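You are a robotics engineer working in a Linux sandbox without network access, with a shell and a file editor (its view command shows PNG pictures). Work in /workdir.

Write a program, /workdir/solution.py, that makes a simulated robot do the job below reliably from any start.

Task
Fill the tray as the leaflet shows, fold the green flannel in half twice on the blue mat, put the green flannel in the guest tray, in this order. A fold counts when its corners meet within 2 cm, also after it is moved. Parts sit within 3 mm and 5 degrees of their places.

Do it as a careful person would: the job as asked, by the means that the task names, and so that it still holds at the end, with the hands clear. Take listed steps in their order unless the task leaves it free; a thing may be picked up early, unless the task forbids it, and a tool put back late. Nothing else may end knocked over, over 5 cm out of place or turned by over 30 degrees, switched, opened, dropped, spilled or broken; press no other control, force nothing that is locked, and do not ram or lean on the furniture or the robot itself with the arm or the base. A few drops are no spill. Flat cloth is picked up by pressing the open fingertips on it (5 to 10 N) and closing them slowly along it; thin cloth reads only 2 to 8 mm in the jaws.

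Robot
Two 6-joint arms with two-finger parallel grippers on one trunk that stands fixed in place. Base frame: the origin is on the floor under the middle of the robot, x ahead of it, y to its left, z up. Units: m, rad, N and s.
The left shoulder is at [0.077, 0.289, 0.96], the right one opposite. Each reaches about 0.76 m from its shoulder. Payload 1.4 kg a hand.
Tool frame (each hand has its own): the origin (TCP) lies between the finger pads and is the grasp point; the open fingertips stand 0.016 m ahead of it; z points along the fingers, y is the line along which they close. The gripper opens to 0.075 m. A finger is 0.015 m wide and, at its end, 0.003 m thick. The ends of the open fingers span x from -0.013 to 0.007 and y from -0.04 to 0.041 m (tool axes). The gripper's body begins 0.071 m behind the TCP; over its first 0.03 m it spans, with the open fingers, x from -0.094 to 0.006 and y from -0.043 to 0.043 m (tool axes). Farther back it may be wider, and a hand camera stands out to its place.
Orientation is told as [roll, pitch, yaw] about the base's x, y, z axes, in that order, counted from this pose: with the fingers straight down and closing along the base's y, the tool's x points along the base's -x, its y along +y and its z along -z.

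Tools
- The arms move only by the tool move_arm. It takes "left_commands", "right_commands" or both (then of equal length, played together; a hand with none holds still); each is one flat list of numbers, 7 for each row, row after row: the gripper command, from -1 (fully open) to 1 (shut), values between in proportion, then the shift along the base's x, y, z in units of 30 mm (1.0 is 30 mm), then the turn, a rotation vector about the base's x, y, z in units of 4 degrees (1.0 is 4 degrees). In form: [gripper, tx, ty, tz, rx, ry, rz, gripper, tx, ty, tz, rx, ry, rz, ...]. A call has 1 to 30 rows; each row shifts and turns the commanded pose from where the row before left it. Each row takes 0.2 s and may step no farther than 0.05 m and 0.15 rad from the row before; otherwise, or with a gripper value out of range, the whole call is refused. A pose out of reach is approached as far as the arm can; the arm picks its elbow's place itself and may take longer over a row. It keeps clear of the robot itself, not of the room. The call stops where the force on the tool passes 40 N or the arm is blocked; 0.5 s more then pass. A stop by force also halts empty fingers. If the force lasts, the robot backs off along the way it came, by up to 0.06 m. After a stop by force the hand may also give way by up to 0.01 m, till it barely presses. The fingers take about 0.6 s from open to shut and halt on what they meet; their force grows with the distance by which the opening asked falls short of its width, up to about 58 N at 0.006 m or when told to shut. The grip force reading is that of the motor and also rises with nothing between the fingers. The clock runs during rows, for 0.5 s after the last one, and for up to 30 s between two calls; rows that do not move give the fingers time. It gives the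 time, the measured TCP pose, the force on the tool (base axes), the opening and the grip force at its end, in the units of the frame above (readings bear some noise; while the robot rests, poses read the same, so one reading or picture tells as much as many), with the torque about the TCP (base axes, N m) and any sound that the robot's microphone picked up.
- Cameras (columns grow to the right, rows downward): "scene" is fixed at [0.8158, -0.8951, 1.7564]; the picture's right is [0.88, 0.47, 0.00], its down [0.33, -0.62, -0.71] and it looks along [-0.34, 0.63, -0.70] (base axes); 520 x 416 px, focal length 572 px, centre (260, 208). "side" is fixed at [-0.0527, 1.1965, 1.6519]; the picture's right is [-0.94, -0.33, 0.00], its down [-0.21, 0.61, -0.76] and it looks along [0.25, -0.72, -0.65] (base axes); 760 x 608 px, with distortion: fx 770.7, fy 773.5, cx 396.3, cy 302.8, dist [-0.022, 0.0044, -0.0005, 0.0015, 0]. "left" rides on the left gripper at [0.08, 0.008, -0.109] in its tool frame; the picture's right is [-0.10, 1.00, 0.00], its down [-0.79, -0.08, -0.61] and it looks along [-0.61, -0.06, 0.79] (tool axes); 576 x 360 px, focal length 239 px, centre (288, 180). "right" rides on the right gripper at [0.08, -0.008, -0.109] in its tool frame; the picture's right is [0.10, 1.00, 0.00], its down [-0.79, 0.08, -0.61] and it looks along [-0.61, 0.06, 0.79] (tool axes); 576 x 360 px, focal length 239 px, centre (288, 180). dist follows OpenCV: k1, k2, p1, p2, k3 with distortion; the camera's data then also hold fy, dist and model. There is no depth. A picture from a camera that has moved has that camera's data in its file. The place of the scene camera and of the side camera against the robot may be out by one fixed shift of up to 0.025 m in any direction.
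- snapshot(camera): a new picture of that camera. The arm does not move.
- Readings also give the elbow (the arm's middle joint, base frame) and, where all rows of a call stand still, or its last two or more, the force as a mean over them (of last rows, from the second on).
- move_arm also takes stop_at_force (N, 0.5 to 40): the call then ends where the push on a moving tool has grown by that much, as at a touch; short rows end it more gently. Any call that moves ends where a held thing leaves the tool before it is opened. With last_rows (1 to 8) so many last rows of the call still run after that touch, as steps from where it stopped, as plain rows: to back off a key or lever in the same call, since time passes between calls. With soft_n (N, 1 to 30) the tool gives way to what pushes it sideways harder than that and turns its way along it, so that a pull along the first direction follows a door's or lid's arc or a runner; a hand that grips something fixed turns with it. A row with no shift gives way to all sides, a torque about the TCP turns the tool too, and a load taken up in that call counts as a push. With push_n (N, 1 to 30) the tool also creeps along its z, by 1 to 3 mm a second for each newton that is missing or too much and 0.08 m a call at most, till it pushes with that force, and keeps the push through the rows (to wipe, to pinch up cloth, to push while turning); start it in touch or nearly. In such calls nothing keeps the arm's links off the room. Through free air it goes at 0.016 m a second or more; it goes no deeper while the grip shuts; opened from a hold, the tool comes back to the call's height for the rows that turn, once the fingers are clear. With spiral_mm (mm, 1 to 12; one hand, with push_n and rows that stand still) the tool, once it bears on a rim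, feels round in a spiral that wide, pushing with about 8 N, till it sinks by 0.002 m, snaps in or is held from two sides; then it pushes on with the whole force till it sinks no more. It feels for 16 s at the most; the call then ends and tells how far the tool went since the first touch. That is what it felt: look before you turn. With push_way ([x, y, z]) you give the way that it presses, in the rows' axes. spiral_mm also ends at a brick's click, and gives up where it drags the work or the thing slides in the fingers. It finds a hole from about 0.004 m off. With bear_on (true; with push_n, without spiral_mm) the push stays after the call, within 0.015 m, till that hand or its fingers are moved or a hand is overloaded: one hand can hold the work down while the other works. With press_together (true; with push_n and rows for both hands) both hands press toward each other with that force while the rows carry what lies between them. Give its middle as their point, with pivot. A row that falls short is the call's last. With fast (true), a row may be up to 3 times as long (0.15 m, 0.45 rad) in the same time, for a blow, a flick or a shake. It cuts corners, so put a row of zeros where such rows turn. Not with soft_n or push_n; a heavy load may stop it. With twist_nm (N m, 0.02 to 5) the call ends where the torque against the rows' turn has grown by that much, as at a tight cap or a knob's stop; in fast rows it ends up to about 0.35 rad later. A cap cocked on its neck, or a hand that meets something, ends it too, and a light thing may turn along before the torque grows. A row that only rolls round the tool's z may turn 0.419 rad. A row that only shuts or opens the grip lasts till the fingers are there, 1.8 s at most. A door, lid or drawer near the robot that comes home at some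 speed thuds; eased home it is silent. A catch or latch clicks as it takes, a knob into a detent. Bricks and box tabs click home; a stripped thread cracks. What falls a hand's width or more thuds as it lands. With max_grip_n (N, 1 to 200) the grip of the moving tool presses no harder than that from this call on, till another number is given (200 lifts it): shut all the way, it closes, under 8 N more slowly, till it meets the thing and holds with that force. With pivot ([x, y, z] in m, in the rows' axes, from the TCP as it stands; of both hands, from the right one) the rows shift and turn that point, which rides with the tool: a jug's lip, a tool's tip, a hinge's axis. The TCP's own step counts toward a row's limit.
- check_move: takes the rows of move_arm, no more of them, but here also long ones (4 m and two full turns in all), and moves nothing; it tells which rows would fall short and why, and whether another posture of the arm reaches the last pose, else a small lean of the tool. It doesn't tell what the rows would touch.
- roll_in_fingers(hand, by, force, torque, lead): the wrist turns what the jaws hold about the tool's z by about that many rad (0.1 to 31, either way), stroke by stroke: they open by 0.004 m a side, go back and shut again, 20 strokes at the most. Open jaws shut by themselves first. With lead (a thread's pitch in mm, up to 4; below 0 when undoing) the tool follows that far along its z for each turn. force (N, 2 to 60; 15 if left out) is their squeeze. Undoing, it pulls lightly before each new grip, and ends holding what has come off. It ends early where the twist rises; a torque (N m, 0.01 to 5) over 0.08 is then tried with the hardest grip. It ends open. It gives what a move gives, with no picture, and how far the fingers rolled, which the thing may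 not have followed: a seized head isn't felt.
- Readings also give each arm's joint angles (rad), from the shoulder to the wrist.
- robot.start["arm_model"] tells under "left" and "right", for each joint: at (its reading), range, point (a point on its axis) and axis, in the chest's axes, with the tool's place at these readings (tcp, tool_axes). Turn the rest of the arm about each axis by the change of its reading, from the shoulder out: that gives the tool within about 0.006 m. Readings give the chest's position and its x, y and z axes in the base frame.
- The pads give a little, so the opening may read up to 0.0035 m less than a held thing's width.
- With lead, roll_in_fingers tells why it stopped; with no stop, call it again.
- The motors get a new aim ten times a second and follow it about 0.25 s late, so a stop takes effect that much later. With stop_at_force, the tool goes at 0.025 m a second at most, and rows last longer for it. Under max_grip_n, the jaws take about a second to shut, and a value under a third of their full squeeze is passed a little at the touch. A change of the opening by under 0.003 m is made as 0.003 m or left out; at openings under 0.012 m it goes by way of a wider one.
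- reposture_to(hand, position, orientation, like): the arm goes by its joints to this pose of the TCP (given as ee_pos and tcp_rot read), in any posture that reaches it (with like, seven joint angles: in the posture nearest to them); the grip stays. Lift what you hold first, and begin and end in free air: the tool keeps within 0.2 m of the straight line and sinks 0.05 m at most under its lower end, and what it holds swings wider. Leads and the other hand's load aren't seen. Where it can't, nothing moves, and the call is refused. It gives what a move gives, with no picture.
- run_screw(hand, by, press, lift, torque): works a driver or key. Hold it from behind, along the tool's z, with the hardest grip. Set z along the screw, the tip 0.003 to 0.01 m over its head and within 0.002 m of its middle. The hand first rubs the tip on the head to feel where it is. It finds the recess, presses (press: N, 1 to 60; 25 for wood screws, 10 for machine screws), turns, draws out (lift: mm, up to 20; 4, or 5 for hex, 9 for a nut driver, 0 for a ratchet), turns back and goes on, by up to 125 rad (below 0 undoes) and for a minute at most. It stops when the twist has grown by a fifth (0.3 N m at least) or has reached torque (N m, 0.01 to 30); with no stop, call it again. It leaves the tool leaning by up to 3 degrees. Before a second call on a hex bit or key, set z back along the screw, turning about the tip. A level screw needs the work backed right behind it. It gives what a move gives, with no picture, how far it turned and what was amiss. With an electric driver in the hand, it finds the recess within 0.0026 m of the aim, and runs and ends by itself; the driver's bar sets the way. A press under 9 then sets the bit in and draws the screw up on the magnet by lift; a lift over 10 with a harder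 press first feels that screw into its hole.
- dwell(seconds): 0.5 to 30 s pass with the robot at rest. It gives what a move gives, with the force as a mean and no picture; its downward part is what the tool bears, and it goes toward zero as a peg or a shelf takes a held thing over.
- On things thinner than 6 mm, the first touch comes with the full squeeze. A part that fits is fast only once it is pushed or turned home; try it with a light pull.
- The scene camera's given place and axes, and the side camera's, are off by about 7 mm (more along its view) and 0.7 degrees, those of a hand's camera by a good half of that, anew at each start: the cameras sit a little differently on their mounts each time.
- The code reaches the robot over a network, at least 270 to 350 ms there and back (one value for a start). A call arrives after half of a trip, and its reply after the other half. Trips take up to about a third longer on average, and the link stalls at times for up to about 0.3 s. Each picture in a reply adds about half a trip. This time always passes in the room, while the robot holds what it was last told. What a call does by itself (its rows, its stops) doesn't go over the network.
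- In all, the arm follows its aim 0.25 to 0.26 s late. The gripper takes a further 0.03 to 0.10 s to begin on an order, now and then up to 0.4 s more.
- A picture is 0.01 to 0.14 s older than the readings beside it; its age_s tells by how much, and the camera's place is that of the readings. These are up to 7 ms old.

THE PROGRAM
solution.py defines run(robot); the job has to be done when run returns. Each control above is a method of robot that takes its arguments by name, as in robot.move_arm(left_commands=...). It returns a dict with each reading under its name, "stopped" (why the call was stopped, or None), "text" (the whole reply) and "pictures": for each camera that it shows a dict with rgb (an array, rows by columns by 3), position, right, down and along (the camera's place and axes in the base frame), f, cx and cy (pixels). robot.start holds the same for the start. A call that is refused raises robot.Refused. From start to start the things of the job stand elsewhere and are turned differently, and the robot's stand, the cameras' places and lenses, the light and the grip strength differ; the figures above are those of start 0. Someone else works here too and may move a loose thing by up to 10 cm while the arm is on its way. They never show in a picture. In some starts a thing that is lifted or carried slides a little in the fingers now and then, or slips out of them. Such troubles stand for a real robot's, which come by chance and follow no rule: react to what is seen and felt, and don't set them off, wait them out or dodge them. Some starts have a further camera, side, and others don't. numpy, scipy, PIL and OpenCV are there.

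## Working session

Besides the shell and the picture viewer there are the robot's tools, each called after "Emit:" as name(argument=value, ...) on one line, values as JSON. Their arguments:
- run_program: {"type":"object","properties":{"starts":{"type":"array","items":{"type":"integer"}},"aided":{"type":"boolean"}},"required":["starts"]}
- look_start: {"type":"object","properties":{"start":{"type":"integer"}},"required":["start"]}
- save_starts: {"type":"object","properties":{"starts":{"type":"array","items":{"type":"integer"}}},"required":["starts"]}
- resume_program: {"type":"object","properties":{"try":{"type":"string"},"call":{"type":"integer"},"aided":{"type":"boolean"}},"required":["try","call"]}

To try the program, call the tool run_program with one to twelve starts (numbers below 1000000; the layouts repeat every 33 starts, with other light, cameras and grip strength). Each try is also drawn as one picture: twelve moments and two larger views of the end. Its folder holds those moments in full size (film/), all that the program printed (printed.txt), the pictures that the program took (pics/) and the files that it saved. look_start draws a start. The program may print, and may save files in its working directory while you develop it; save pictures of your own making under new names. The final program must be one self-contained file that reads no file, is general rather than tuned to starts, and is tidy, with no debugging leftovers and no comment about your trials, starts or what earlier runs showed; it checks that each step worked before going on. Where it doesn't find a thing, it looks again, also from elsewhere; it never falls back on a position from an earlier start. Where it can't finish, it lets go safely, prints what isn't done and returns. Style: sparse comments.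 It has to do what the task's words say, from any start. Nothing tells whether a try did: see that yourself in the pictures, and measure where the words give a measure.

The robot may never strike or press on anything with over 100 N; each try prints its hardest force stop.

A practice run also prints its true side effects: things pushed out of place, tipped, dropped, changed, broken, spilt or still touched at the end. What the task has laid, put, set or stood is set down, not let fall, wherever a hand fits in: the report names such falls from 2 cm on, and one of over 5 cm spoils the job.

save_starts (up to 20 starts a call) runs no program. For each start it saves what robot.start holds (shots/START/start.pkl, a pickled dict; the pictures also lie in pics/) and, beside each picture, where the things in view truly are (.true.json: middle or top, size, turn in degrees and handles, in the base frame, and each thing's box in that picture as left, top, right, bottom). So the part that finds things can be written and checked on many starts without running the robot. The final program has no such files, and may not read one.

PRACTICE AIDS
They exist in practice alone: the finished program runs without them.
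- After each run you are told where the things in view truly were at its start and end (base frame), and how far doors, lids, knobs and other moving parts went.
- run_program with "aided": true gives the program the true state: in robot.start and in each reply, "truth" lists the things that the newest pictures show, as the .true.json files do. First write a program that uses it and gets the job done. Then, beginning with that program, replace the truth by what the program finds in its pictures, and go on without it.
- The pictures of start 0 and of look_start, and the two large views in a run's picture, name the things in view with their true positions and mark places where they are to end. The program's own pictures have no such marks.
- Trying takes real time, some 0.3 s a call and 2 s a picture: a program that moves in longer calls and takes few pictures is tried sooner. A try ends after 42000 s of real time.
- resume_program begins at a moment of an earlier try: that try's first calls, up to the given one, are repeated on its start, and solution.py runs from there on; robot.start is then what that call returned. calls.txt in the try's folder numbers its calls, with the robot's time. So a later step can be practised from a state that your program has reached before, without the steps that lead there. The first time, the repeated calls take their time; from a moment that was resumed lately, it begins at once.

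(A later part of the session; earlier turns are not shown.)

```bash
cd /workdir; cat src/cloth.py
```

```text
# ---------------------------------------------------------------- handling the flannel

ACROSS = np.pi / 2
AHEAD, LEFT = np.array([1.0, 0.0]), np.array([0.0, 1.0])
TRAIL_WAY = towards(0.9)
LEAST_LEAN = {'left': 0.0, 'right': 0.35}
SLIDE = 0.007
FOUR_LAYERS = 0.0098


class Flannel:
    def __init__(self, rig):
        self.rig = rig
        self.left, self.right = rig.arms['left'], rig.arms['right']
        self.mat_corner = rig.world.mat[:2] - MAT_HALF
        self.station = self.choose_station()
        self.folds = 0
        self.loose = None
        self.tried = []

    def choose_station(self):
        """Where the near right corner is to lie: well on the mat, yet within the right arm's reach."""
        for share in np.linspace(1, 0, 11):
            roomy = np.maximum(self.mat_corner + [0.06, 0.052], [0.295, 0.15])
            tight = np.maximum(self.mat_corner + [0.02, 0.012], [0.295, 0.1])
            spot = tight + share * (roomy - tight)
            if self.pinch_pose(self.right, spot + 0.03, ACROSS, most=0.62):
                break
        return spot

    def floor(self, xy):
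        return float(floor_at(xy, self.rig.world.tray))

    def level(self, xy, heading):
        """Whether a pinch there stays on the table or on the floor of the bay."""
        spots = xy + np.array(list(itertools.product((-0.01, 0.01), np.linspace(-0.032, 0.032, 9)))) @ rz(heading)[:2, :2].T
        floors = floor_at(spots, self.rig.world.tray)
        return floors.min() == floors.max() < TABLE + TRAY_HIGH and spots[:, 0].min() > self.mat_corner[0] - 0.02

    def pinch_pose(self, arm, xy, heading, top=0.005, most=0.77, roll=0.0, width=0.06):
        if not self.level(xy, heading):
            return None
        tip = at(xy - SLIDE * towards(heading) * (arm is self.right), self.floor(xy) + top)
        pose = arm.leaning(tip_pose(tip, rz(heading) @ rx(-roll) @ DOWN), heading, most, 0.06, LEAST_LEAN[arm.hand])
        if not pose or not arm.reaches(shifted(pose, 0.03 * UP), 0.02) or robot_distance(carry(pose, [0.085, 0, -0.117])) < 0.045:
            return None
        alone = arm is self.right and not self.holds(self.left)
        return pose if self.rig.clearance(arm, [arm.joints_for(pose)], width, floor=0, alone=alone) > 0.003 else None

    def pinch_along(self, arm, xy, way, top=0.005, stray=1.5):
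        """A pose that closes as nearly along that way as the arm can, or None."""
        for off in sorted(np.linspace(-stray, stray, 17), key=abs):
            for heading in sorted(wrap(bearing(way) + off + np.array([ACROSS, -ACROSS])), key=lambda h: abs(wrap(h - 1.0))):
                pose = self.pinch_pose(arm, xy, heading, top)
                if pose:
                    return pose
        return None

    def hold(self, arm, tip, heading, toward=None):
        for back in np.arange(0, 1, 0.05) * np.sign(heading - facing(arm.hand, tip)):
            pose = arm.leaning(tip_pose(tip, tool_rot(heading - back, 0)), toward, least=LEAST_LEAN[arm.hand])
            if pose:
                return pose
        raise Trouble(f'the {arm.hand} arm cannot hold the flannel there')

    def rolled(self, arm, tip, heading, roll):
        """A pose that tilts the pinched ridge about its own length."""
        for lean in np.arange(LEAST_LEAN[arm.hand], 1.2, 0.025):
            pose = tip_pose(tip, rz(heading) @ rx(-roll) @ ry(-lean) @ DOWN)
            if arm.reaches(pose, 0.04):
                return pose
        raise Trouble(f'the {arm.hand} arm cannot hold the flannel there')

    def has_room(self, arm, poses, opening=None):
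        return self.rig.clearance(arm, list(map(arm.joints_for, poses)), opening, TABLE - 0.01, alone=True) > 0.002

    def glide(self, paths, pace, **options):
        for arm, poses in paths.items():
            if not self.has_room(arm, poses):
                raise Trouble(f'the {arm.hand} hand has no room')
        return self.rig.follow({arm.hand: poses for arm, poses in paths.items()}, pace, **options)

    @staticmethod
    def holds(arm):
        return arm.grip > 0.99 and 0.0007 < arm.opening < 0.035

    def check_hold(self, *arms):
        if not all(map(self.holds, arms)):
            raise Trouble('the flannel is not in the fingers')

    def hover(self, arm, pose, width):
        if pose is None:
            raise Trouble(f'the {arm.hand} hand cannot pinch the flannel where it lies')
        if arm is self.right:
            self.make_way()
        if not self.rig.travel(arm, arm.leaning(shifted(pose, 0.07 * UP)) or pose, opening=width):
            raise Trouble(f'the {arm.hand} hand was stopped on its way')

    def pinch(self, poses, force=7.0, shift=np.zeros(3)):
        """From hovering, press the open fingertips on the cloth and close them slowly."""
        rig = self.rig
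        if not rig.follow({arm.hand: [shifted(pose, 0.03 * UP), shifted(pose, 0.014 * UP)] for arm, pose in poses.items()}, 0.02):
            raise Trouble('the fingers were stopped above the flannel')
        presses = {arm: 0.7 * at(pose[0] - arm.pose[0], 0) - (0.003 + force * arm.give(pose)) * UP for arm, pose in poses.items()}
        rig.follow({arm.hand: [shifted(pose, presses[arm])] for arm, pose in poses.items()}, 0.01, rest=1)
        if not self.jaws(poses, 0, 10, shift):
            self.jaws(poses, 0, 1)
        rig.follow({arm.hand: [shifted(pose, shift + 0.012 * UP)] for arm, pose in poses.items()}, 0.02)
        self.check_hold(*poses)

    def take(self, arm, pose, width=0.058, **options):
        self.hover(arm, pose, width)
        self.pinch({arm: pose}, **options)

    def jaws(self, arms, width, rows, shift=np.zeros(3)):
        return self.rig.send({arm.hand: [shifted(arm.aim, shift * (k + 1) / rows) for k in range(rows)] for arm in arms},
                             {arm.hand: 1 - 2 * np.linspace(arm.opening, width, rows + 1)[1:].clip(0, JAW) / JAW for arm in arms})

    def move(self, tips, headings=None, pace=0.03, toward=None, **options):
        """Take the fingertips through these points, leaning as little as they may; headings are those at the end."""
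        chains = {arm: np.array([tip_of(arm.aimed())] + list(points)) for arm, points in tips.items()}
        counts = np.maximum(1, np.ceil(np.max([norm(np.diff(c, axis=0)) for c in chains.values()], 0) / 0.03)).astype(int)
        paths = {}
        for arm, points in chains.items():
            R = arm.aimed()[1]
            upright = turn(cross(R[:, 2], -UP) * np.arccos(min(-R[2, 2], 1)) / max(norm(R[:2, 2]), 1e-9)) @ R
            first = bearing(-upright[:, 0])
            steps = [a + (b - a) * (k + 1) / n for a, b, n in zip(points, points[1:], counts) for k in range(n)]
            turns = np.linspace(first, (headings or {}).get(arm, first), len(steps) + 1)[1:]
            off = turn_vec(R @ self.hold(arm, points[0], first, toward)[1].T)
            paths[arm] = []
            for k, (tip, heading) in enumerate(zip(steps, turns)):
                pose = self.hold(arm, tip, heading, toward)
                eased = tip_pose(tip, turn(off * max(0, 1 - (k + 1) / 4)) @ pose[1])
                paths[arm].append(eased if arm.reaches(eased, 0.01) else pose)
        return self.glide(paths, pace, **options)

    def carry(self, tips, *arguments, **options):
        arrived = self.move(tips, *arguments, **options)
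        self.check_hold(*tips)
        if not arrived:
            raise Trouble('the hands were stopped with the flannel')

    def let_go(self, *arms, width=0.05):
        self.jaws(arms, width, 4)
        self.rise(*arms)

    def rise(self, *arms):
        self.rig.follow({arm.hand: [arm.leaning(shifted(arm.aimed(), 0.07 * UP), margin=0.0) or arm.aimed()] for arm in arms}, 0.025)

    def overlook(self, y, ahead=0.0, heading=ACROSS):
        for more in np.arange(0, 0.2, 0.04):
            with contextlib.suppress(Trouble):
                pose = self.hold(self.left, [max(self.mat_corner[0] + 0.08 + ahead, 0.3), y + more, TABLE + 0.26], heading)
                if self.rig.clearance(self.left, [self.left.joints_for(pose)], JAW) > 0.015:
                    return self.rig.travel(self.left, pose, opening=JAW)
        return False

    def make_way(self):
        """Take the empty left hand out of the right one's part of the mat."""
        if not self.holds(self.left) and tip_of(self.left.aimed())[1] < self.station[1] + 0.24:
            self.overlook(self.station[1] + 0.3)

    def survey(self, height=0.005, rows=(0.25, 0.11), more=False):
        """The flannel's outline; with more, it is looked at from further places if part of it is out of sight."""
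        def from_above(*place):
            self.overlook(*place)
            return self.rig.look(self.left)

        views = [from_above(self.station[1] + y) for y in rows] + [from_above(self.station[1] + rows[-1], -0.04, 0.0)]
        outline = Outline(self.rig.world, views, height)
        for y, ahead in ((0.0, 0.06), (0.4, 0.06), (-0.15, 0.0)):
            if more and (not outline.found or outline.hidden.mean() > 0.03):
                views.append(from_above(self.mat_corner[1] + y, ahead))
                outline = Outline(self.rig.world, views, height)
        if not outline.found:
            raise Trouble('the flannel is not to be seen')
        return outline

    def both(self, path, span, headings=None, origin=None, **options):
        """Carry both hands side by side; the path gives how far ahead of the station and how high."""
        x, y = self.station + [0, 0.03] if origin is None else origin
        self.carry({arm: [[x + ahead, y + aside, TABLE + z] for ahead, z in path]
                    for arm, aside in ((self.right, 0), (self.left, span))}, headings, **options)

    # ---- spreading

    def pick(self, corners, top_layer=False, most=JAW):
        """Pinch the first of these places that the left hand reaches; of too many layers, the top one."""
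        left = self.left
        for corner in corners:
            rim = self.pinch_along(left, corner.tip + (0.022 if corner.square else 0.016) * corner.inward, corner.inward)
            inner = self.pinch_along(left, corner.tip + 0.052 * corner.inward, corner.inward, 0.005 + 0.006 * 2 ** self.folds - 0.003, 0.8)
            if rim and not top_layer:
                self.take(left, rim)
                note('picked', self, corner.tip - self.station, corner.square)
                if not inner or left.opening < most:
                    return
                self.let_go(left, width=0.058)
            elif not inner:
                continue
            self.take(left, inner, force=5.0, shift=TUNE['ease'] * UP)
            note('picked top', self, corner.tip - self.station, corner.square)
            return
        raise Trouble('the flannel lies out of reach')

    def lay_tail(self, start):
        """Let the flannel hang from the left hand, set its lowest part down there and draw it out."""
        left = self.left
        tip = tip_of(left.aimed())
        way = towards(np.arccos(min((self.rig.world.mat[0] + 0.155 - start[0]) / 0.39, TRAIL_WAY[0])))
        path = [at(start + along * way, TABLE + z) for along, z in ((0.0, 0.43), (0.01, 0.385), (0.36, 0.06), (0.39, 0.025))]
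        self.carry({left: [tip + 0.08 * UP, at((tip + path[0]) / 2, TABLE + 0.38), path[0]]}, {left: bearing(way) - ACROSS}, pace=0.04, rest=2)
        self.folds, self.loose = 0, None
        self.carry({left: path[1:]})

    def see_tail(self):
        """The places to pinch at the end of what the left hand has drawn out, the outermost first."""
        views, grips = [], []
        for along in (0.05, 0.15):
            with contextlib.suppress(Trouble):
                views.append(self.rig.inspect(self.right, at(self.station + along * TRAIL_WAY, TABLE), 0.28))
            outline = Outline(self.rig.world, views, near=self.station)
            if outline.found:
                end = Corner(outline, (outline.points @ TRAIL_WAY).argmin())
                grips = [c for c in outline.grips(lambda spot: -spot @ TRAIL_WAY) if (c.tip - end.tip) @ TRAIL_WAY < 0.025] or [end]
                if end.seen:
                    break
        if not grips:
            raise Trouble('the flannel is not to be seen')
        return grips

    def take_tail(self, outline):
        """Trail the flannel by one end after another, till the right hand can take a single corner at the other end."""
        left, right = self.left, self.right

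        def merit(spot):
            if self.loose is not None:
                return -2 * norm(spot - self.loose)
            return norm(spot - outline.centre) - 0.1 * sum(norm(spot - other) < 0.05 for other in self.tried[-3:])

        grips = outline.grips(merit)
        self.tried += [c.tip for c in grips[:1]]
        for attempt in range(5):
            self.pick(grips, self.folds > 0, FOUR_LAYERS)
            start = self.station
            for _ in range(3):
                self.lay_tail(start)
                grips = self.see_tail()
                tail = grips[0]
                long = norm(tip_of(left.pose)[:2] - tail.tip) > 0.33 - 0.01 * attempt
                pose = tail.seen and self.pinch_along(right, tail.tip + 0.022 * tail.inward, tail.inward)
                note('kite', self, norm(tip_of(left.pose)[:2] - tail.tip), tail.tip - self.station, tail.square, bool(pose))
                if pose or not long and self.level(tail.tip, 0.0):
                    break
                self.rig.park(right)
                start = np.maximum(start + np.clip(self.station - tail.tip, -0.08, 0.08), self.station - 0.05)
            if pose and long:
                self.carry({left: [tip_of(left.aimed()) - at(0.04 * TRAIL_WAY, 0)]})
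                self.take(right, pose)
                note('corner taken', self)
                if right.opening < 0.0074:
                    return
                self.let_go(right)
            self.rig.park(right)
            self.let_go(left)
        raise Trouble('no corner of the flannel came free')

    def lay(self, span, hang, origin=None):
        """Let the cloth hang from both hands, then draw it onto the mat so that its lowest part stays behind."""
        start, headings = TUNE['start'], {self.left: ACROSS + TUNE['tl'], self.right: ACROSS + TUNE['tr']}
        self.both([(0.08, 0.22), (0.08, 0.325), (start, 0.32)], span, headings, origin, rest=3)
        note('stretched', self, span, tip_of(self.left.pose)[1] - tip_of(self.right.pose)[1])
        self.folds, self.loose = 0, None
        self.both([(start, hang + 0.012), (start + 0.03, hang - 0.008), (0.07, hang - 0.026)], span, None, origin, pace=0.025)
        self.both([(0.19, hang - 0.15)], span, dict.fromkeys(headings, ACROSS), origin, pace=0.025)

    def trail(self, span):
        self.lay(span, 0.26)
        self.put_down(self.left)

    def put_down(self, arm):
        if arm is self.right:
            self.make_way()
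        x, y, _ = tip_of(arm.aimed())
        for ahead in np.arange(0.08 if arm is self.left else 0.04, -0.12, -0.02):
            with contextlib.suppress(Trouble):
                if self.has_room(arm, [self.hold(arm, [x + ahead, y, TABLE + 0.016], ACROSS)]):
                    break
        self.carry({arm: [[x + ahead, y, TABLE + 0.022]]}, {arm: ACROSS})
        self.let_go(arm)

    def spread(self, outline):
        """Keep one corner in the right hand and change the left hand's, till the two are neighbours and lay the flannel out."""
        right = self.right
        self.take_tail(outline)
        for attempt in range(5):
            self.trail(0.228 if attempt else 0.275)
            outline = self.survey()
            note('trailed', self, bool(outline.near_edge()), outline.area / SHEET ** 2)
            grips = [c for c in outline.grips(lambda spot: -spot[0]) if c.square and norm(at(c.tip, TABLE) - tip_of(right.pose)) > 0.15]
            if outline.near_edge() or not grips or attempt == 4:
                break
            self.pick(grips)
        self.put_down(right)
        self.rig.park(right)
        return outline

    def recover(self):
        """Lay down whatever is held, on the mat, and clear the hands."""
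        left, right = self.left, self.right
        with contextlib.suppress(Trouble):
            if self.holds(left) and self.holds(right):
                self.trail(np.clip(norm(tip_of(left.pose) - tip_of(right.pose)), 0.21, 0.27))
        with contextlib.suppress(Trouble):
            if self.holds(left) and not self.holds(right) and tip_of(left.pose)[2] > TABLE + 0.035:
                self.free_hand(right)
                self.rig.park(right)
                self.lay_tail(self.station)
        for arm in (left, right):
            for spot in self.station + np.array([[0.12, 0.06], [0.05, 0.04], [0.0, 0.02]]) + 0.2 * LEFT * (arm is left):
                with contextlib.suppress(Trouble):
                    if self.holds(arm) and tip_of(arm.pose)[2] > TABLE + 0.035:
                        self.make_way()
                        self.carry({arm: [at(spot, TABLE + 0.025)]})
            self.free_hand(arm)
        self.rig.park(right)

    def free_hand(self, arm):
        if arm.grip > -0.3 or tip_of(arm.pose)[2] < TABLE + 0.06:
            self.let_go(arm)

    # ---- folding

    def corner_pinch(self, arm, corner):
        """A pinch at a near corner that closes across the near edge."""
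        ahead, inward = (corner.first, corner.second) if arm is self.right else (corner.second, corner.first)
        return self.pinch_along(arm, corner.tip + 0.018 * ahead + 0.013 * inward, -left_of(inward) * SIDE[arm.hand], stray=0.4)

    def hand_over(self, corner):
        """Pull a corner to where the right hand reaches it."""
        self.pick([corner])
        tip = tip_of(self.left.aimed())
        self.carry({self.left: [at(spot, TABLE + z) for spot, z in ((tip, 0.04), (self.station + 0.025, 0.04), (self.station + 0.03, 0.016))]})
        self.let_go(self.left)

    def take_near_corners(self, corners):
        corners = {self.left: corners[1], self.right: corners[0]}
        poses = {arm: self.corner_pinch(arm, corner) for arm, corner in corners.items()}
        for arm, pose in poses.items():
            self.hover(arm, all(poses.values()) and pose or None, 0.055)
        for arm, rough in corners.items():
            corner = Outline(self.rig.world, [self.rig.look(arm)], near=rough.tip).corner_near(rough.tip, rough.inward, 0.02)
            poses[arm] = corner and self.corner_pinch(arm, corner) or poses[arm]
        self.pinch(poses)
        note('near taken', self)
        if max(arm.opening for arm in poses) > 0.007:
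            raise Trouble('a corner is doubled')

    def laid_corners(self, spots, within):
        """Each hand's camera finds the corner that lies below its own."""
        corners = [Outline(self.rig.world, [self.rig.look(arm)], near=spot).corner_near(spot, AHEAD + side * LEFT, within)
                   for arm, spot, side in zip((self.right, self.left), spots, (1, -1))]
        note('laid', self, [c and c.tip for c in corners])
        if None in corners or abs(norm(corners[0].tip - corners[1].tip) - SHEET) > 0.015:
            return None
        return np.array([c.tip for c in corners])

    def fold_once(self, corners):
        """Lift the near edge, lay the far half down first, and bring the held corners back onto the others."""
        self.take_near_corners(corners)
        arms, span = (self.right, self.left), SHEET - 0.028
        origin = np.array([max(self.mat_corner[0] + 0.035, 0.31), self.station[1] + 0.025])
        self.both([(0.08, 0.12)], span, dict.fromkeys(arms, ACROSS), origin)
        for _ in range(4):
            self.lay(span, 0.285, origin)
            self.both([(0.17, 0.11), (0.1, 0.095)], span, None, origin, pace=0.025)
            below = self.laid_corners(origin + [[0.015, -0.015], [0.015, span + 0.014]], 0.06)
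            if below is not None and abs(below[0, 0] - below[1, 0]) < 0.04:
                short = max(self.mat_corner[0] + 0.005, 0.302) - below[0, 0]
                if short < 0:
                    break
                origin = origin + (short + 0.012) * AHEAD
        else:
            raise Trouble('the lower half does not lie flat')
        along = unit(below[1] - below[0])
        ahead = -left_of(along)
        spots = below + np.outer([TUNE['xr'], TUNE['xl']], ahead) + np.outer([0.013 + TUNE['yr'], -0.013 + TUNE['yl']], along)

        sags = np.zeros((2, 3))

        def glide(*path):
            self.glide({arm: [self.rolled(arm, at(spot + more * ahead, TABLE + z) - sag, bearing(along), TUNE['roll']) for more, z in path]
                        for arm, spot, sag in zip(arms, spots, sags)}, 0.015)

        glide((0.02, 0.055), (0.012, 0.04))
        sags = np.array([tip_of(arm.pose) - tip_of(arm.aimed()) for arm in arms]).clip(-0.008, 0.008)
        glide((0, TUNE['z']))
        self.check_hold(*arms)
        note('down', self, [tip_of(arm.pose) - at(spot, TABLE) for arm, spot in zip(arms, spots)], sags)
        self.folds, self.loose = 1, below[1]
        self.jaws(arms, TUNE['open'], 4)
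        glide((-0.035, TUNE['z'] + 0.008), (-0.04, TUNE['z'] + 0.026))
        self.rise(*arms)
        return below

    def fold_again(self, quad):
        """Turn the strip's left end over onto its right end."""
        left, rig = self.left, self.rig
        ahead = unit(quad[1] - quad[0] + quad[2] - quad[3])
        along = unit(quad[0] - quad[3])
        heading = bearing(left_of(along))
        spot = quad[3] + 0.07 * unit(quad[2] - quad[3]) + (TUNE['w2'] / 2 - 0.01) * along
        self.take(left, self.pinch_pose(left, spot, heading, roll=TUNE['roll2']), TUNE['w2'], shift=at((TUNE['w2'] / 2 - 0.004) * along, 0))
        note('end taken', self)

        def poses(origin, path, eased=0.0):
            return [self.rolled(left, at(origin + y * along, TABLE + z), heading, eased - roll) for y, z, roll in path]

        self.glide({left: poses(spot, ((0.026, 0.025, 0), (0.04, 0.065, 0.2), (0.08, 0.1, 0.5)))}, 0.02)
        self.check_hold(left)
        view = rig.inspect(self.right, at(quad[0] + 0.03 * ahead, TABLE), 0.25)
        rig.park(self.right)
        corner = self.follow_corner(view, quad[0], -along, ahead)
        note('still corner', self, corner, corner - quad[0])
        end = corner + 0.065 * left_of(along) - TUNE['y2'] * along
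        for eased in np.arange(0, 0.41, 0.08):
            down = poses(end, ((-0.107, 0.115, 0.8), (-0.052, 0.095, 1.0), (-0.012, 0.06, 1.05), (0, 0.036, 1.05)), eased)
            away = poses(end, ((0.028, 0.036, 0.95), (0.062, 0.045 + 0.03 * eased, 0.85), (0.07, 0.11, 0.5)), eased)
            if self.has_room(left, down + away, 0.035):
                break
        self.glide({left: down}, 0.018)
        self.check_hold(left)
        note('down2', self, tip_of(left.pose) - at(end, TABLE), eased)
        self.folds, self.loose = 2, corner
        self.jaws([left], 0.035, 4)
        self.glide({left: away}, 0.012)

    def follow_corner(self, view, corner, along, ahead):
        """Where the two edges that met near this corner meet now."""
        outline = Outline(self.rig.world, [view], 0.008, near=corner)
        points = outline.points - corner if outline.found else np.zeros((0, 2))
        u, v = points @ along, points @ ahead
        ends, sides = u[(u < 0.04) & (v > 0.015) & (v < 0.06)], v[(v < 0.03) & (u > 0.03) & (u < 0.08)]
        if min(len(ends), len(sides)) < 10:
            raise Trouble('the strip has shifted')
        return corner + np.median(ends) * along + np.median(sides) * ahead

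    def stow(self, quad):
        """Lift the folded flannel by its near edge and trail it into the tray's bay, from right to left."""
        left, tray = self.left, self.rig.world.tray
        ahead = unit(quad[1] - quad[0] + quad[2] - quad[3])
        spot = quad[0] + TUNE['d3'] * unit(quad[3] - quad[0]) + 0.026 * ahead
        self.take(left, self.pinch_pose(left, spot, bearing(left_of(ahead)), 0.011, roll=0.2), JAW, force=8.0, shift=at(0.03 * ahead, 0))
        note('packet taken', self)
        self.carry({left: [at(spot + x * ahead, TABLE + z) for x, z in ((0.03, 0.045), (0.06, 0.12), (0.08, 0.18))]}, pace=0.02)
        path = ((-0.088, 0.175), (-0.088, 0.135), (-0.045, 0.115), (0.005, 0.065), (0.02, 0.04), (0.024, 0.022))
        points = carry(flat_pose(tray), [(BAY[0] + TUNE['d3'] - 0.072, y - 0.006, BAY_FLOOR + z) for y, z in path])
        self.carry({left: points[:1]}, {left: tray[2]}, pace=0.025, rest=2)
        note('over bay', self)
        self.loose = carry(flat_pose(tray), at(BAY + [-0.08, 0.08], 0))[:2]
        self.carry({left: points[1:]}, pace=0.015)
        self.let_go(left, width=0.06)

    # ---- checking

    def peek(self, arms, target, heading, tilt):
        """A close look from that side, as slanting as the arms allow up to that tilt; None if they cannot."""
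        for slant, distance in itertools.product(np.arange(tilt, max(tilt - 0.5, 0) - 0.01, -0.15), (0.17, 0.2, 0.24)):
            ray = at(np.sin(slant) * towards(heading), -np.cos(slant))
            for arm, lean, swerve in itertools.product(arms, np.arange(0, 1.1, 0.1), (0, 0.5, -0.5, 1.0, -1.0)):
                z = tool_rot(facing(arm.hand, target) + swerve, lean)[:, 2]
                if not 0.15 < np.arccos(z @ ray) < 0.9:
                    continue
                x = -unit(ray - (ray @ z) * z)
                R = np.column_stack([x, cross(z, x), z])
                pose = target - distance * ray - R @ [0.08, 0.008 * SIDE[arm.hand], -0.109], R
                if arm.reaches(pose, 0.05) and tip_of(pose)[2] > TABLE + 0.065 and self.rig.clearance(arm, [arm.joints_for(pose)], JAW) > 0.022:
                    with contextlib.suppress(Trouble):
                        if self.rig.travel(arm, pose, JAW):
                            return self.rig.look(arm)
        return None
```

```bash
cd /workdir; cat src/z10.py src/z0.py src/dev.py src/setup.py; cat src/outline.py
```

```text
TUNE = dict(xr=0.033, xl=0.039, yr=-0.008, yl=0.003, y2=0.036, d3=0.045, roll=0.55, z=0.02, open=0.022,
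            start=-0.075, tr=-0.4, tl=0.2, ease=0.012, w2=0.06, roll2=0.15)
RNG = np.random.default_rng(1)
def rel(rig, ids):
    c = corners(rig)[ids]
    return mm(c[1:, :2] - c[0, :2]) + ' z' + mm(c[:, 2] - TABLE) + ' max ' + mm(norm(c[:, None, :2] - c[:, :2]).max())
def worst(rig):
    c = corners(rig)[:, :2]; return norm(c[:, None] - c).max()
def peeks(f, arm, spot, heading, tag, ids, ways):
    target = at(spot, f.floor(spot + 0.02 * towards(heading)) + 0.012); ns = []
    for off, tilt in ways:
        v = f.peek([arm], target, heading + off, tilt); ns.append(v and v.n)
    say('peek', tag, *ns, 'ids', *ids)
class Lab(Flannel):
    tests = {0.26: 1, 0.285: 1}
    def bottoms(self):
        self.rig.picture('scene')
        if not flannel(): return None
        c = corners(self.rig); R, L = tip_of(self.right.pose), tip_of(self.left.pose); r, l = norm(c - R).argmin(), norm(c - L).argmin()
        if (r - l) % 2 == 0 or max(norm(c[r] - R), norm(c[l] - L)) > 0.04: return None
        return c[(2 * r - l) % 4] - at(R, TABLE), c[(2 * l - r) % 4] - at(L, TABLE), L - R
    def lay(self, span, hang, origin=None):
        Flannel.lay(self, span, hang, origin)
        b = self.bottoms()
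        def tell(b): say('LAY', mm(hang), TUNE['start'], TUNE['tr'], TUNE['tl'], mm(b[0] + [.19, 0, 0]), mm(b[1] + [.19, 0, 0]), mm(norm(b[1] + b[2] - b[0])))
        if b is None: return
        tell(b)
        if not self.tests[hang]: return
        self.tests[hang] -= 1; keep = dict(TUNE)
        good = abs(norm(b[1] + b[2] - b[0]) - SHEET) < 0.008
        try:
            for start, tr, tl in ((-0.025, 0, 0), (-0.065, 0, 0), (-0.025, -0.4, 0.2), (-0.075, -0.8, 0.0), (-0.04, 0.35, -0.2), (-0.075, -0.4, 0.2)):
                TUNE.update(start=start, tr=tr, tl=tl)
                Flannel.lay(self, span, hang, origin); b = self.bottoms()
                if b is None: break
                tell(b)
        finally: TUNE.update(keep)
    def edge_pinch(self, spot, out, top, roll, width):
        for sign in sorted((1, -1), key=lambda s: abs(wrap(bearing(-s * left_of(out)) - 0.7))):
            heading = bearing(-sign * left_of(out))
            pose = self.pinch_pose(self.left, spot, heading, top, roll=sign * roll, width=width)
            if pose: return pose, heading, sign
        raise Trouble('no edge pinch')
    def hop(self, quad, style, release, width):
        left = self.left
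        ahead = unit(quad[1] - quad[0] + quad[2] - quad[3]); along = left_of(ahead); more = 0.0
        out, rim = dict(near=(-ahead, quad[0] + 0.045 * along), close=(-ahead, quad[0] + 0.028 * along), far=(ahead, (quad[1] + quad[2]) / 2), spine=(along, (quad[2] + quad[3]) / 2),
                        apex=(unit(ahead + along), quad[2] - 0.004 * (ahead + along)))[style]
        if style == 'apex': more = 0.05
        spot = rim - (width / 2 - 0.0115) * out
        pose, heading, sign = self.edge_pinch(spot, out, 0.011, 0.2, width)
        shift = width / 2 - 0.0075
        self.take(left, pose, width, force=8.0, shift=at(-shift * out, 0))
        note('packet taken', self)
        w = left.opening
        self.carry({left: [at(spot - x * out, TABLE + z) for x, z in ((shift, 0.045), (0.06 + more / 2, 0.12), (0.08 + more / 2, 0.18 + more))]}, pace=0.02)
        centre = np.maximum(self.station + [0.1, 0.1], [0.4, 0])
        turn_by = -bearing(ahead); R = rz(turn_by)[:2, :2]; out2 = R @ out
        origin = centre + ((rim - quad.mean(0)) @ left_of(out)) * left_of(out2)
        path = ((-0.094 - more / 2, 0.175 + more), (-0.094 - more / 2, 0.135 + more), (-0.051 - more / 2, 0.115 + more), (-0.001 + more / 3, 0.065), (0.014 + more / 2, 0.04))
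        points = [at(origin + a * out2, TABLE + z) for a, z in path]
        self.carry({left: points[:1]}, {left: heading + turn_by}, pace=0.025, rest=2)
        note('over bay', self)
        self.carry({left: points[1:]}, pace=0.015)
        end = origin + (0.018 + more / 2) * out2
        if release == 'rolled':
            def glide(*path): self.glide({left: [self.rolled(left, at(end + a * out2, TABLE + z), heading + turn_by, 0.55 * sign) for a, z in path]}, 0.012)
            glide((0.004, 0.03)); self.jaws([left], left.opening + 0.02, 4); glide((0.039, 0.038), (0.046, 0.056))
            self.move({left: [at(tip_of(left.aimed()), TABLE + 0.1)]})
        else:
            self.carry({left: [at(end + 0.006 * out2 * (release == 'high'), TABLE + (0.022 if release == 'plain' else 0.042))]}, pace=0.015)
            self.let_go(left, width=0.06)
        return w, centre
    def relay(self, quad, B):
        left = self.left
        ahead = unit(quad[1] - quad[0] + quad[2] - quad[3]); along = left_of(ahead); heading = bearing(ahead)
        spot = quad[0] + 0.06 * ahead + 0.022 * along
        self.take(left, self.pinch_pose(left, spot, heading, 0.02), 0.06, force=4.0, shift=at(0.026 * along, 0))
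        note('top half taken', self); w = left.opening
        end = B + 0.055 * ahead + 0.04 * along
        def glide(*path): self.glide({left: [self.rolled(left, at(end + a * along, TABLE + z), heading, -roll) for a, z, roll in path]}, 0.015)
        glide((0.025, 0.05, 0), (0.04, 0.085, 0.3), (0.012, 0.055, 0.55), (0, 0.034, 0.55))
        self.jaws([left], left.opening + 0.018, 4)
        glide((-0.035, 0.042, 0.55), (-0.04, 0.06, 0.55)); self.rise(left)
        return w

def one_round(f, ends):
    rig = f.rig
    below = f.fold_once(ends)
    held = [a for a in DEV['log'] if a[0] == 'down'][-1]
    T, T2 = (norm(held[2] - tip_of(held[3][h][0])).argmin() for h in ('right', 'left'))
    ids = [(2 * T - T2) % 4, T, (2 * T2 - T) % 4, T2]
    ways = ((0, 0.15), (0.5, 0.8))
    peeks(f, f.left, below[1], -np.pi / 4, 'F1', ids[2:], ways)
    peeks(f, f.right, below[0], np.pi / 4, 'F1', ids[:2], ways)
    rig.park(f.right)
    q = f.survey(0.008).quad()
    c = corners(rig)[ids]; say('F1 T-B', mm(c[1] - c[0]), "T'-B'", mm(c[3] - c[2]), 'B moved', mm(c[[0, 2], :2] - below), 'quad', mm(q - c[0, :2]))
    if max(norm((c[1] - c[0])[:2]), norm((c[3] - c[2])[:2])) > 0.026: return
    save_rig(rig, DEV['tray'])
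    TUNE['roll2'], TUNE['w2'] = [(0.15, 0.06), (0.15, 0.06), (0.25, 0.06), (0.15, 0.072)][RNG.integers(4)]
    f.fold_again(q)
    def measure(tag, y):
        q = f.survey(0.014, (y - f.station[1] - 0.06,)).quad(); say(tag, rel(rig, ids), 'quad', mm(q - corners(rig)[ids[0], :2]))
        f.loose = q[0]
        if RNG.random() < 0.6:
            f.make_way(); peeks(f, f.right, q[0], np.pi / 4, 'F2', ids, [(0, 0.15), (RNG.uniform(0.2, 0.8), 0.9), (RNG.uniform(-0.8, -0.1), 0.9)][RNG.integers(2):]); rig.park(f.right)
        return q
    q = measure(f"F2 {TUNE['roll2']} {TUNE['w2']}", q[0][1] + 0.08)
    relays = 0
    for k in range(8):
        c = corners(rig)[ids]; before = rel(rig, ids)
        if worst(rig) > 0.045 or DEV['t'] > UNTIL + 60: return
        if relays < 2 and (np.ptp(c[:, 1]) > 0.019 or c[:, 2].max() > TABLE + 0.042):
            relays += 1; w = f.relay(q, c[0, :2])
            q = measure(f'RELAY w{w * 1e3:.1f} {before} =>', q[0][1] + 0.08); continue
        if worst(rig) > 0.034: return
        style = RNG.choice(['near', 'close', 'far', 'spine', 'apex'], p=[.34, .14, .26, .14, .12])
        release = RNG.choice(['plain', 'high', 'rolled']) if style in ('near', 'close') else 'plain'
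        width = float(RNG.choice([0.075, 0.062])) if style in ('near', 'close') else 0.075
        try: w, centre = f.hop(q, style, release, width)
        except Trouble as e:
            say('hop failed', style, e)
            if 'no edge' in str(e): continue
            raise
        q = measure(f'HOP {style} {release} {mm(width)} w{w * 1e3:.1f} {before} =>', centre[1])
UNTIL = 1150
def cloth_lab(rig):
    global RNG
    f = Lab(rig)
    RNG = np.random.default_rng(int(rig.world.tray[0] * 1e6))
    say('station', f.station, f.mat_corner)
    tries, o = 0, None
    while DEV['t'] < UNTIL:
        try:
            if o is None or not o.near_edge(): o = f.survey(0.005 + 0.005 * f.folds, more=True)
            ends = o.near_edge(); note('SURVEY', f, ends and [c.tip - f.station for c in ends], o.area / SHEET ** 2)
            if ends is None or tries > 2 or f.folds:
                tries = 0; o = f.spread(o); continue
            tries += 1; o = None
            if not f.corner_pinch(f.right, ends[0]):
                f.hand_over(ends[0]); note('handed over', f); continue
            one_round(f, ends); tries = 0
        except Trouble as e:
            note('TROUBLE', f, str(e), [t.name for t in traceback.extract_tb(e.__traceback__)[1:5]]); o = None
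            with contextlib.suppress(Trouble): f.recover()
def fake_fill(rig):
    tray = Fixtures(rig.world)
    for part in kit(tray):
        part.put(part.seat, tray); rig.things.append(part)
    return rig
def run(robot):
    cloth_lab(fake_fill(begin(robot)))

def flannel(): return true_of('green flannel')
def tell(tag=''):
    t = flannel()
    say(tag, t and {k: t[k] for k in ('centre', 'own_corners', 'top_z', 'lies_open') if k in t})
def begin(robot):
    rig = Rig(robot)
    for t in robot.start.get('truth') or []:
        if t['name'] == 'blue mat': DEV['tray'] = np.array(t.get('top', t.get('centre'))) - [0.025, 0.425, 0]
    rig.first = get_bearings(rig); rig.first = None
    say('world', rig.world.tray, rig.world.mat, DEV.get('tray'))
    return rig
def corners(rig): return np.array([mine(rig, c) for c in flannel()['own_corners']])
def mm(a):
    if isinstance(a, (list, tuple)): return '[' + ' '.join(mm(b) for b in a) + ']'
    if isinstance(a, np.ndarray): return '(' + ','.join(mm(b) for b in a) + ')'
    return '%.0f' % (a * 1000) if isinstance(a, float) else str(a)
def note(tag, f, *a):
    rig = f.rig
    if 'taken' in tag or 'picked' in tag or tag in ('down', 'down2', 'over bay', 'reopening', 'stretched'): rig.picture('scene')
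    out = [tag] + [mm(b) for b in a]
    if flannel():
        c = corners(rig); out += ['| T', mm(c - [0, 0, TABLE]), 'open', flannel().get('lies_open')]
        DEV.setdefault('log', []).append((tag, a, c, {h: (arm.pose, arm.opening) for h, arm in rig.arms.items()}))
        pickle.dump(DEV['log'], open('notes.pkl', 'wb'))
        for arm in rig.arms.values():
            if arm.grip > .9 and arm.opening > .0005:
                d = c - tip_of(arm.pose); k = norm(d).argmin(); out += ['|', arm.hand[0], k, mm(d[k]), 'w%.1f' % (arm.opening * 1000)]
    say(*out)
def spread_of(rig):
    c = corners(rig)[:, :2]
    return mm(np.array([norm(c[i] - c[j]) for i, j in ((0, 1), (1, 2), (2, 3), (3, 0), (0, 2), (1, 3))]))
def resume(robot, path):
    rig, DEV['tray'] = load_rig(robot, '/workdir/runs/' + path)
    return rig


# ---- development hooks
import pickle, time, traceback, atexit
np.set_printoptions(precision=4, suppress=True, linewidth=170)
LOG = []
def say(*a):
    with open('say.txt', 'a') as f: print(f'[{DEV["n"]} {DEV["t"]:.0f}s]', *a, file=f)
DEV = dict(n=0, t=0.0, truth=None, views=0)
_call, _picture, _place = Rig.call, Rig.picture, Rig.place_view
def call_(self, control, **kw):
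    r = _call(self, control, **kw); DEV['n'] += 1; DEV['t'] = r['t']; DEV['text'] = r['text']
    if r['stopped'] or 'out of reach' in r['text']:
        say('STOP', r['stopped'], [l for l in r['text'].split('\n') if 'reach' in l or 'sound' in l or 'heard' in l], {h: tip_of(a.pose).round(3) for h, a in self.arms.items() if a.grip > .9})
    return r
class Spy:
    def __init__(s, robot): s.r = robot; s.start = robot.start; s.Refused = robot.Refused; DEV['truth'] = robot.start.get('truth')
    def __getattr__(s, n): return getattr(s.r, n)
    def snapshot(s, camera):
        r = s.r.snapshot(camera=camera); DEV['n'] += 1; DEV['truth'] = r.get('truth'); return r
def picture_(self, camera):
    v = _picture(self, camera); v.n = DEV['n']; v.truth = DEV['truth']; v.camera = camera
    if camera not in self.arms: keep(v)
    return v
def keep(v):
    d = {k: w for k, w in v.__dict__.items() if k not in ('colour', 'light', 'blue', 'rgb', 'free', 'hues', 'maps')}
    d['png'] = cv2.imencode('.png', v.rgb)[1]
    with open('views.pkl', 'ab') as f: pickle.dump(d, f)
def place_(self, v):
    _place(self, v); v.world = (self.world.tray.copy(), self.world.mat.copy()); v.cast = np.median(self.casts[v.camera], 0) if self.casts.get(v.camera) else np.zeros(2); keep(v); return v
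Rig.call, Rig.picture, Rig.place_view = call_, picture_, place_
def true_of(name):
    return next((t for t in DEV['truth'] or [] if t['name'] == name and 'centre' in t), None)
_run = run
def run(robot):
    t = time.process_time()
    try: _run(Spy(robot))
    except Exception:
        say(traceback.format_exc())
    say('cpu', time.process_time() - t)

def rebuild(name): return object.__new__(globals()[name])
class Saver(pickle.Pickler):
    def persistent_id(s, o):
        if isinstance(o, type) and globals().get(o.__name__) is o and o.__module__ == Rig.__module__: return o.__name__
        for n in ('TUBE', 'DISH', 'SOAP', 'POT', 'CANDLE', 'LID'):
            if o is globals().get(n, s): return n
        if isinstance(o, Spy): return 'robot'
def save_rig(rig, extra=None):
    with open(f'rig_{DEV["n"]}.pkl', 'wb') as f: Saver(f).dump((rig, extra, DEV['n']))
def load_rig(robot, path):
    u = type('U', (pickle.Unpickler,), {'persistent_load': lambda s, n: robot if n == 'robot' else globals()[n]})(open(path, 'rb'))
    rig, extra, DEV['n'] = u.load()
    return rig, extra
def mine(rig, p):
    """true point -> my frame"""
    t = DEV['tray']
    return np.asarray(p, float) + at(rig.world.tray[:2] - t[:2], 0)


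# ---------------------------------------------------------------- getting the bearings

def get_bearings(rig):
    """Find mat and tray, and learn from them where the hands and their cameras truly are."""
    for hand, arm in rig.arms.items():
        rig.swing(arm, [ik(hand, PARKED[hand])], opening=JAW)
    views = [rig.picture(camera) for camera in rig.cameras]
    scans = [(scan_table(v, False, (0.45, 0.0), (0.25, 0.3)), scan_table(v, True, (0.47, 0.35), (0.25, 0.4))) for v in views]
    (tray, _), (mat, _) = max(scans, key=lambda scan: scan[0][1] + scan[1][1])
    rig.world = World(tray, mat)
    for hand, arm in rig.arms.items():
        for k, (offset, distance, lean, spin, swerve) in enumerate((((0.0, 0.06), 0.36, 0.15, 0, 0), ((0.03, 0.0), 0.3, 0.2, 0.9, -0.3),
                                                                    ((0.0, 0.05), 0.3, 0.2, -0.9, 0.3), ((0.06, 0.0), 0.27, 0.55, 0, 0))):
            for more in np.arange(0, 0.6, 0.1):
                pose = watching(hand, at(rig.world.tray[:2] + offset, TABLE + 0.02), distance, lean + more, spin, swerve)
                pose[0][2] = max(pose[0][2], 0.9)
                if arm.reaches(pose, 0.08):
                    break
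            rig.swing(arm, [arm.joints_for(pose)], rest=1)
            view = rig.picture(hand)
            if k == 0:
                arm.mount = fit_mount([view, View(rig.robot.start['pictures'][hand])], arm.given_mount)
            rig.place_view(view)
        stretched = np.array([-SIDE[hand] * facing(hand, rig.world.tray) - 0.25, 0.95, 0.6, 1.43, np.pi / 2, 0.0])
        rig.swing(arm, [stretched], rest=1)
        rig.look(arm)
        rig.swing(arm, [ik(hand, PARKED[hand])])
    return views


# ---------------------------------------------------------------- seeing the flannel

SHEET = 0.31


def greenness(view):
    gr, gb = view.hues[..., 0], view.hues[..., 1]
    return np.minimum(np.minimum(gr, gb - 0.04), gr + 0.8 * gb - 0.17)


def greyness(view):
    grey = (norm(view.hues - np.float32([-0.04, 0.06])) < 0.11) | ((view.light < 0.2 * np.median(view.light)) & (greenness(view) < 0))
    return cv2.dilate(cv2.morphologyEx(grey.astype(np.uint8), cv2.MORPH_OPEN, np.ones((5, 5))), np.ones((3, 3)))


def cloth_map(views, points):
    """For points in the room: whether the views all show flannel there, and whether none of them sees the place."""
    score = np.full(points.shape[:-1], np.inf, np.float32)
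    for view in views:
        uv = view.project(points)
        seen = view.sees(uv) & (view.local(points)[..., 2] > 0.03) & (sample(greyness(view), uv) == 0)
        score = np.where(seen, np.minimum(score, sample(greenness(view), uv)), score)
    hidden = np.isinf(score)
    return cv2.morphologyEx(((score > 0) & ~hidden).astype(np.uint8), cv2.MORPH_OPEN, np.ones((3, 3))), hidden


def main_patch(mask, cell=None):
    """The biggest patch of a mask, or the fair-sized one that comes nearest to a cell."""
    count, labels, stats, _ = cv2.connectedComponentsWithStats(mask)
    areas = np.r_[0, stats[1:, cv2.CC_STAT_AREA]]
    cells = np.argwhere(areas[labels] > 150)
    if cell is None or not len(cells):
        return (labels == max(areas.argmax(), 1)).astype(np.uint8)
    return (labels == labels[tuple(cells[norm(cells - cell).argmin()])]).astype(np.uint8)


def fit_line(points):
    centre = points.mean(0)
    _, spread, axes = np.linalg.svd(points - centre, full_matrices=False)
    return centre, axes[0] * np.sign(axes[0] @ (points[-1] - points[0])), spread[1] / np.sqrt(len(points))


def cross2(a, b):
    return a[..., 0] * b[..., 1] - a[..., 1] * b[..., 0]


def left_of(way):
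    return np.array([-way[1], way[0]])


def towards(angle):
    return np.array([np.cos(angle), np.sin(angle)])


class Corner:
    """A bend of the outline, with lines fitted to its two legs."""

    def __init__(self, outline, k):
        count = len(outline.points)
        legs = [fit_line(outline.points[(k + way * np.arange(5, 24)) % count]) for way in (1, -1)]
        (a, self.first, bent_a), (b, self.second, bent_b) = legs
        self.angle = np.arctan2(cross2(self.first, self.second), self.first @ self.second) % (2 * np.pi)
        self.inward = unit(self.first + self.second) if self.angle < 2.4 else -outline.normals[k]
        meeting = a + self.first * cross2(b - a, self.second) / max(cross2(self.first, self.second), 0.1)
        self.blunt = norm(outline.points - meeting).min()
        self.bent = max(bent_a, bent_b)
        self.seen = not outline.hidden[(k + np.arange(-15, 16)) % count].any()
        self.square = self.seen and abs(self.angle - np.pi / 2) < 0.3 and self.blunt < 0.0095 and self.bent < 0.002
        self.tip = meeting + 0.004 * self.inward if self.square else outline.points[k]


class Outline:
    """The flannel's outline from above, counterclockwise."""

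    STEP = 0.002

    def __init__(self, world, views, height=0.005, near=None):
        self.origin = world.mat[:2] - MAT_HALF - [0.1, 0.28]
        xs, ys = (o + self.STEP * np.arange(n) for o, n in zip(self.origin, (320, 470)))
        cloth, self.unseen = cloth_map(views, np.stack(np.broadcast_arrays(xs[:, None], ys[None], TABLE + height), -1))
        patch = main_patch(cloth, None if near is None else (near - self.origin) / self.STEP)
        self.mask = ndimage.binary_fill_holes(patch).astype(np.uint8)
        self.area = self.mask.sum() * self.STEP ** 2
        self.found = self.area > 0.002
        if not self.found:
            return
        cells = max(cv2.findContours(self.mask, cv2.RETR_EXTERNAL, cv2.CHAIN_APPROX_NONE)[0], key=len)[:, 0, ::-1]
        if cross2(cells, np.roll(cells, -1, 0)).sum() < 0:
            cells = cells[::-1]
        ring = ndimage.gaussian_filter1d(self.origin + self.STEP * cells, 1.0, axis=0, mode='wrap')
        lengths = np.r_[0, np.cumsum(norm(np.roll(ring, -1, 0) - ring))]
        marks = np.arange(0, lengths[-1], self.STEP)
        points = np.column_stack([np.interp(marks, lengths[:-1], ring[:, k], period=lengths[-1]) for k in (0, 1)])
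        self.normals = unit(np.roll(points, 4, 0) - np.roll(points, -4, 0))[:, ::-1] * [-1, 1]
        self.points = points + 0.5 * self.STEP * self.normals
        self.hidden = self.lookup(ndimage.binary_dilation(self.unseen, iterations=2), self.points)
        self.inside = self.origin + self.STEP * np.argwhere(self.mask)
        self.centre = self.inside.mean(0)

    def lookup(self, grid, points):
        i, j = np.clip(np.round((points - self.origin) / self.STEP).astype(int), 0, np.array(grid.shape) - 1).T
        return grid[i, j]

    def corners(self):
        back, on = self.points - np.roll(self.points, 9, 0), np.roll(self.points, -9, 0) - self.points
        bend = np.arctan2(cross2(back, on), (back * on).sum(1))
        return [Corner(self, k) for k in np.flatnonzero((bend > 0.7) & (bend == ndimage.maximum_filter1d(bend, 21, mode='wrap')))]

    def grips(self, merit):
        """Places on the rim to pinch, best first; corners, and square ones above all, count for more."""
        rated = [(merit(c.tip) + (0.06 if c.square else 0.02), c) for c in self.corners()]
        rated += [(merit(self.points[k]), Corner(self, k)) for k in range(0, len(self.points), 12)]
        return [corner for _, corner in sorted(rated, key=lambda pair: -pair[0]) if corner.seen]

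    def corner_near(self, spot, inward, within):
        """The square corner that opens that way, near a spot; or None."""
        corners = self.corners() if self.found else []
        fitting = [c for c in corners if c.square and c.inward @ unit(inward) > 0.85 and norm(c.tip - spot) < within]
        return min(fitting, key=lambda c: norm(c.tip - spot), default=None)

    def near_edge(self):
        """The corners at the right and left end of a whole edge that lies toward the robot, or None."""
        for right, left in itertools.permutations([c for c in self.corners() if c.square], 2):
            along = unit(left.tip - right.tip)
            ahead = -left_of(along)
            gaps = norm(self.points[:, None] - np.linspace(right.tip, left.tip, 9)).min(0)
            straight = ((self.points - right.tip) @ ahead).min() > -0.025 and gaps.max() < 0.025
            square = min(right.inward @ unit(ahead + along), left.inward @ unit(ahead - along)) > 0.93
            if -0.04 < norm(left.tip - right.tip) - SHEET < 0.018 and along[1] > 0.8 and straight and square and self.area > 0.48 * SHEET ** 2:
                return right, left
        return None

    def quad(self):
        """Where lines along its four sides meet: near right, far right, far left, near left."""
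        yaw = wrap(np.radians(cv2.minAreaRect(self.points.astype(np.float32))[2]), np.pi / 2)
        lines = []
        for k in range(4):
            out = towards(yaw + (k - 1) * np.pi / 2)
            along = self.points @ left_of(out)
            middle = np.abs(along - (along.max() + along.min()) / 2) < np.ptp(along) / 2 - 0.02
            side = middle & ~self.hidden & (self.normals @ out > 0.8) & ((self.points - self.centre) @ out > 0)
            if side.sum() < 15:
                raise Trouble('the folded flannel has no four sides')
            lines.append(fit_line(self.points[side])[:2])
        return np.array([a + u * cross2(b - a, v) / cross2(u, v) for (a, u), (b, v) in zip(lines[-1:] + lines, lines)])
```

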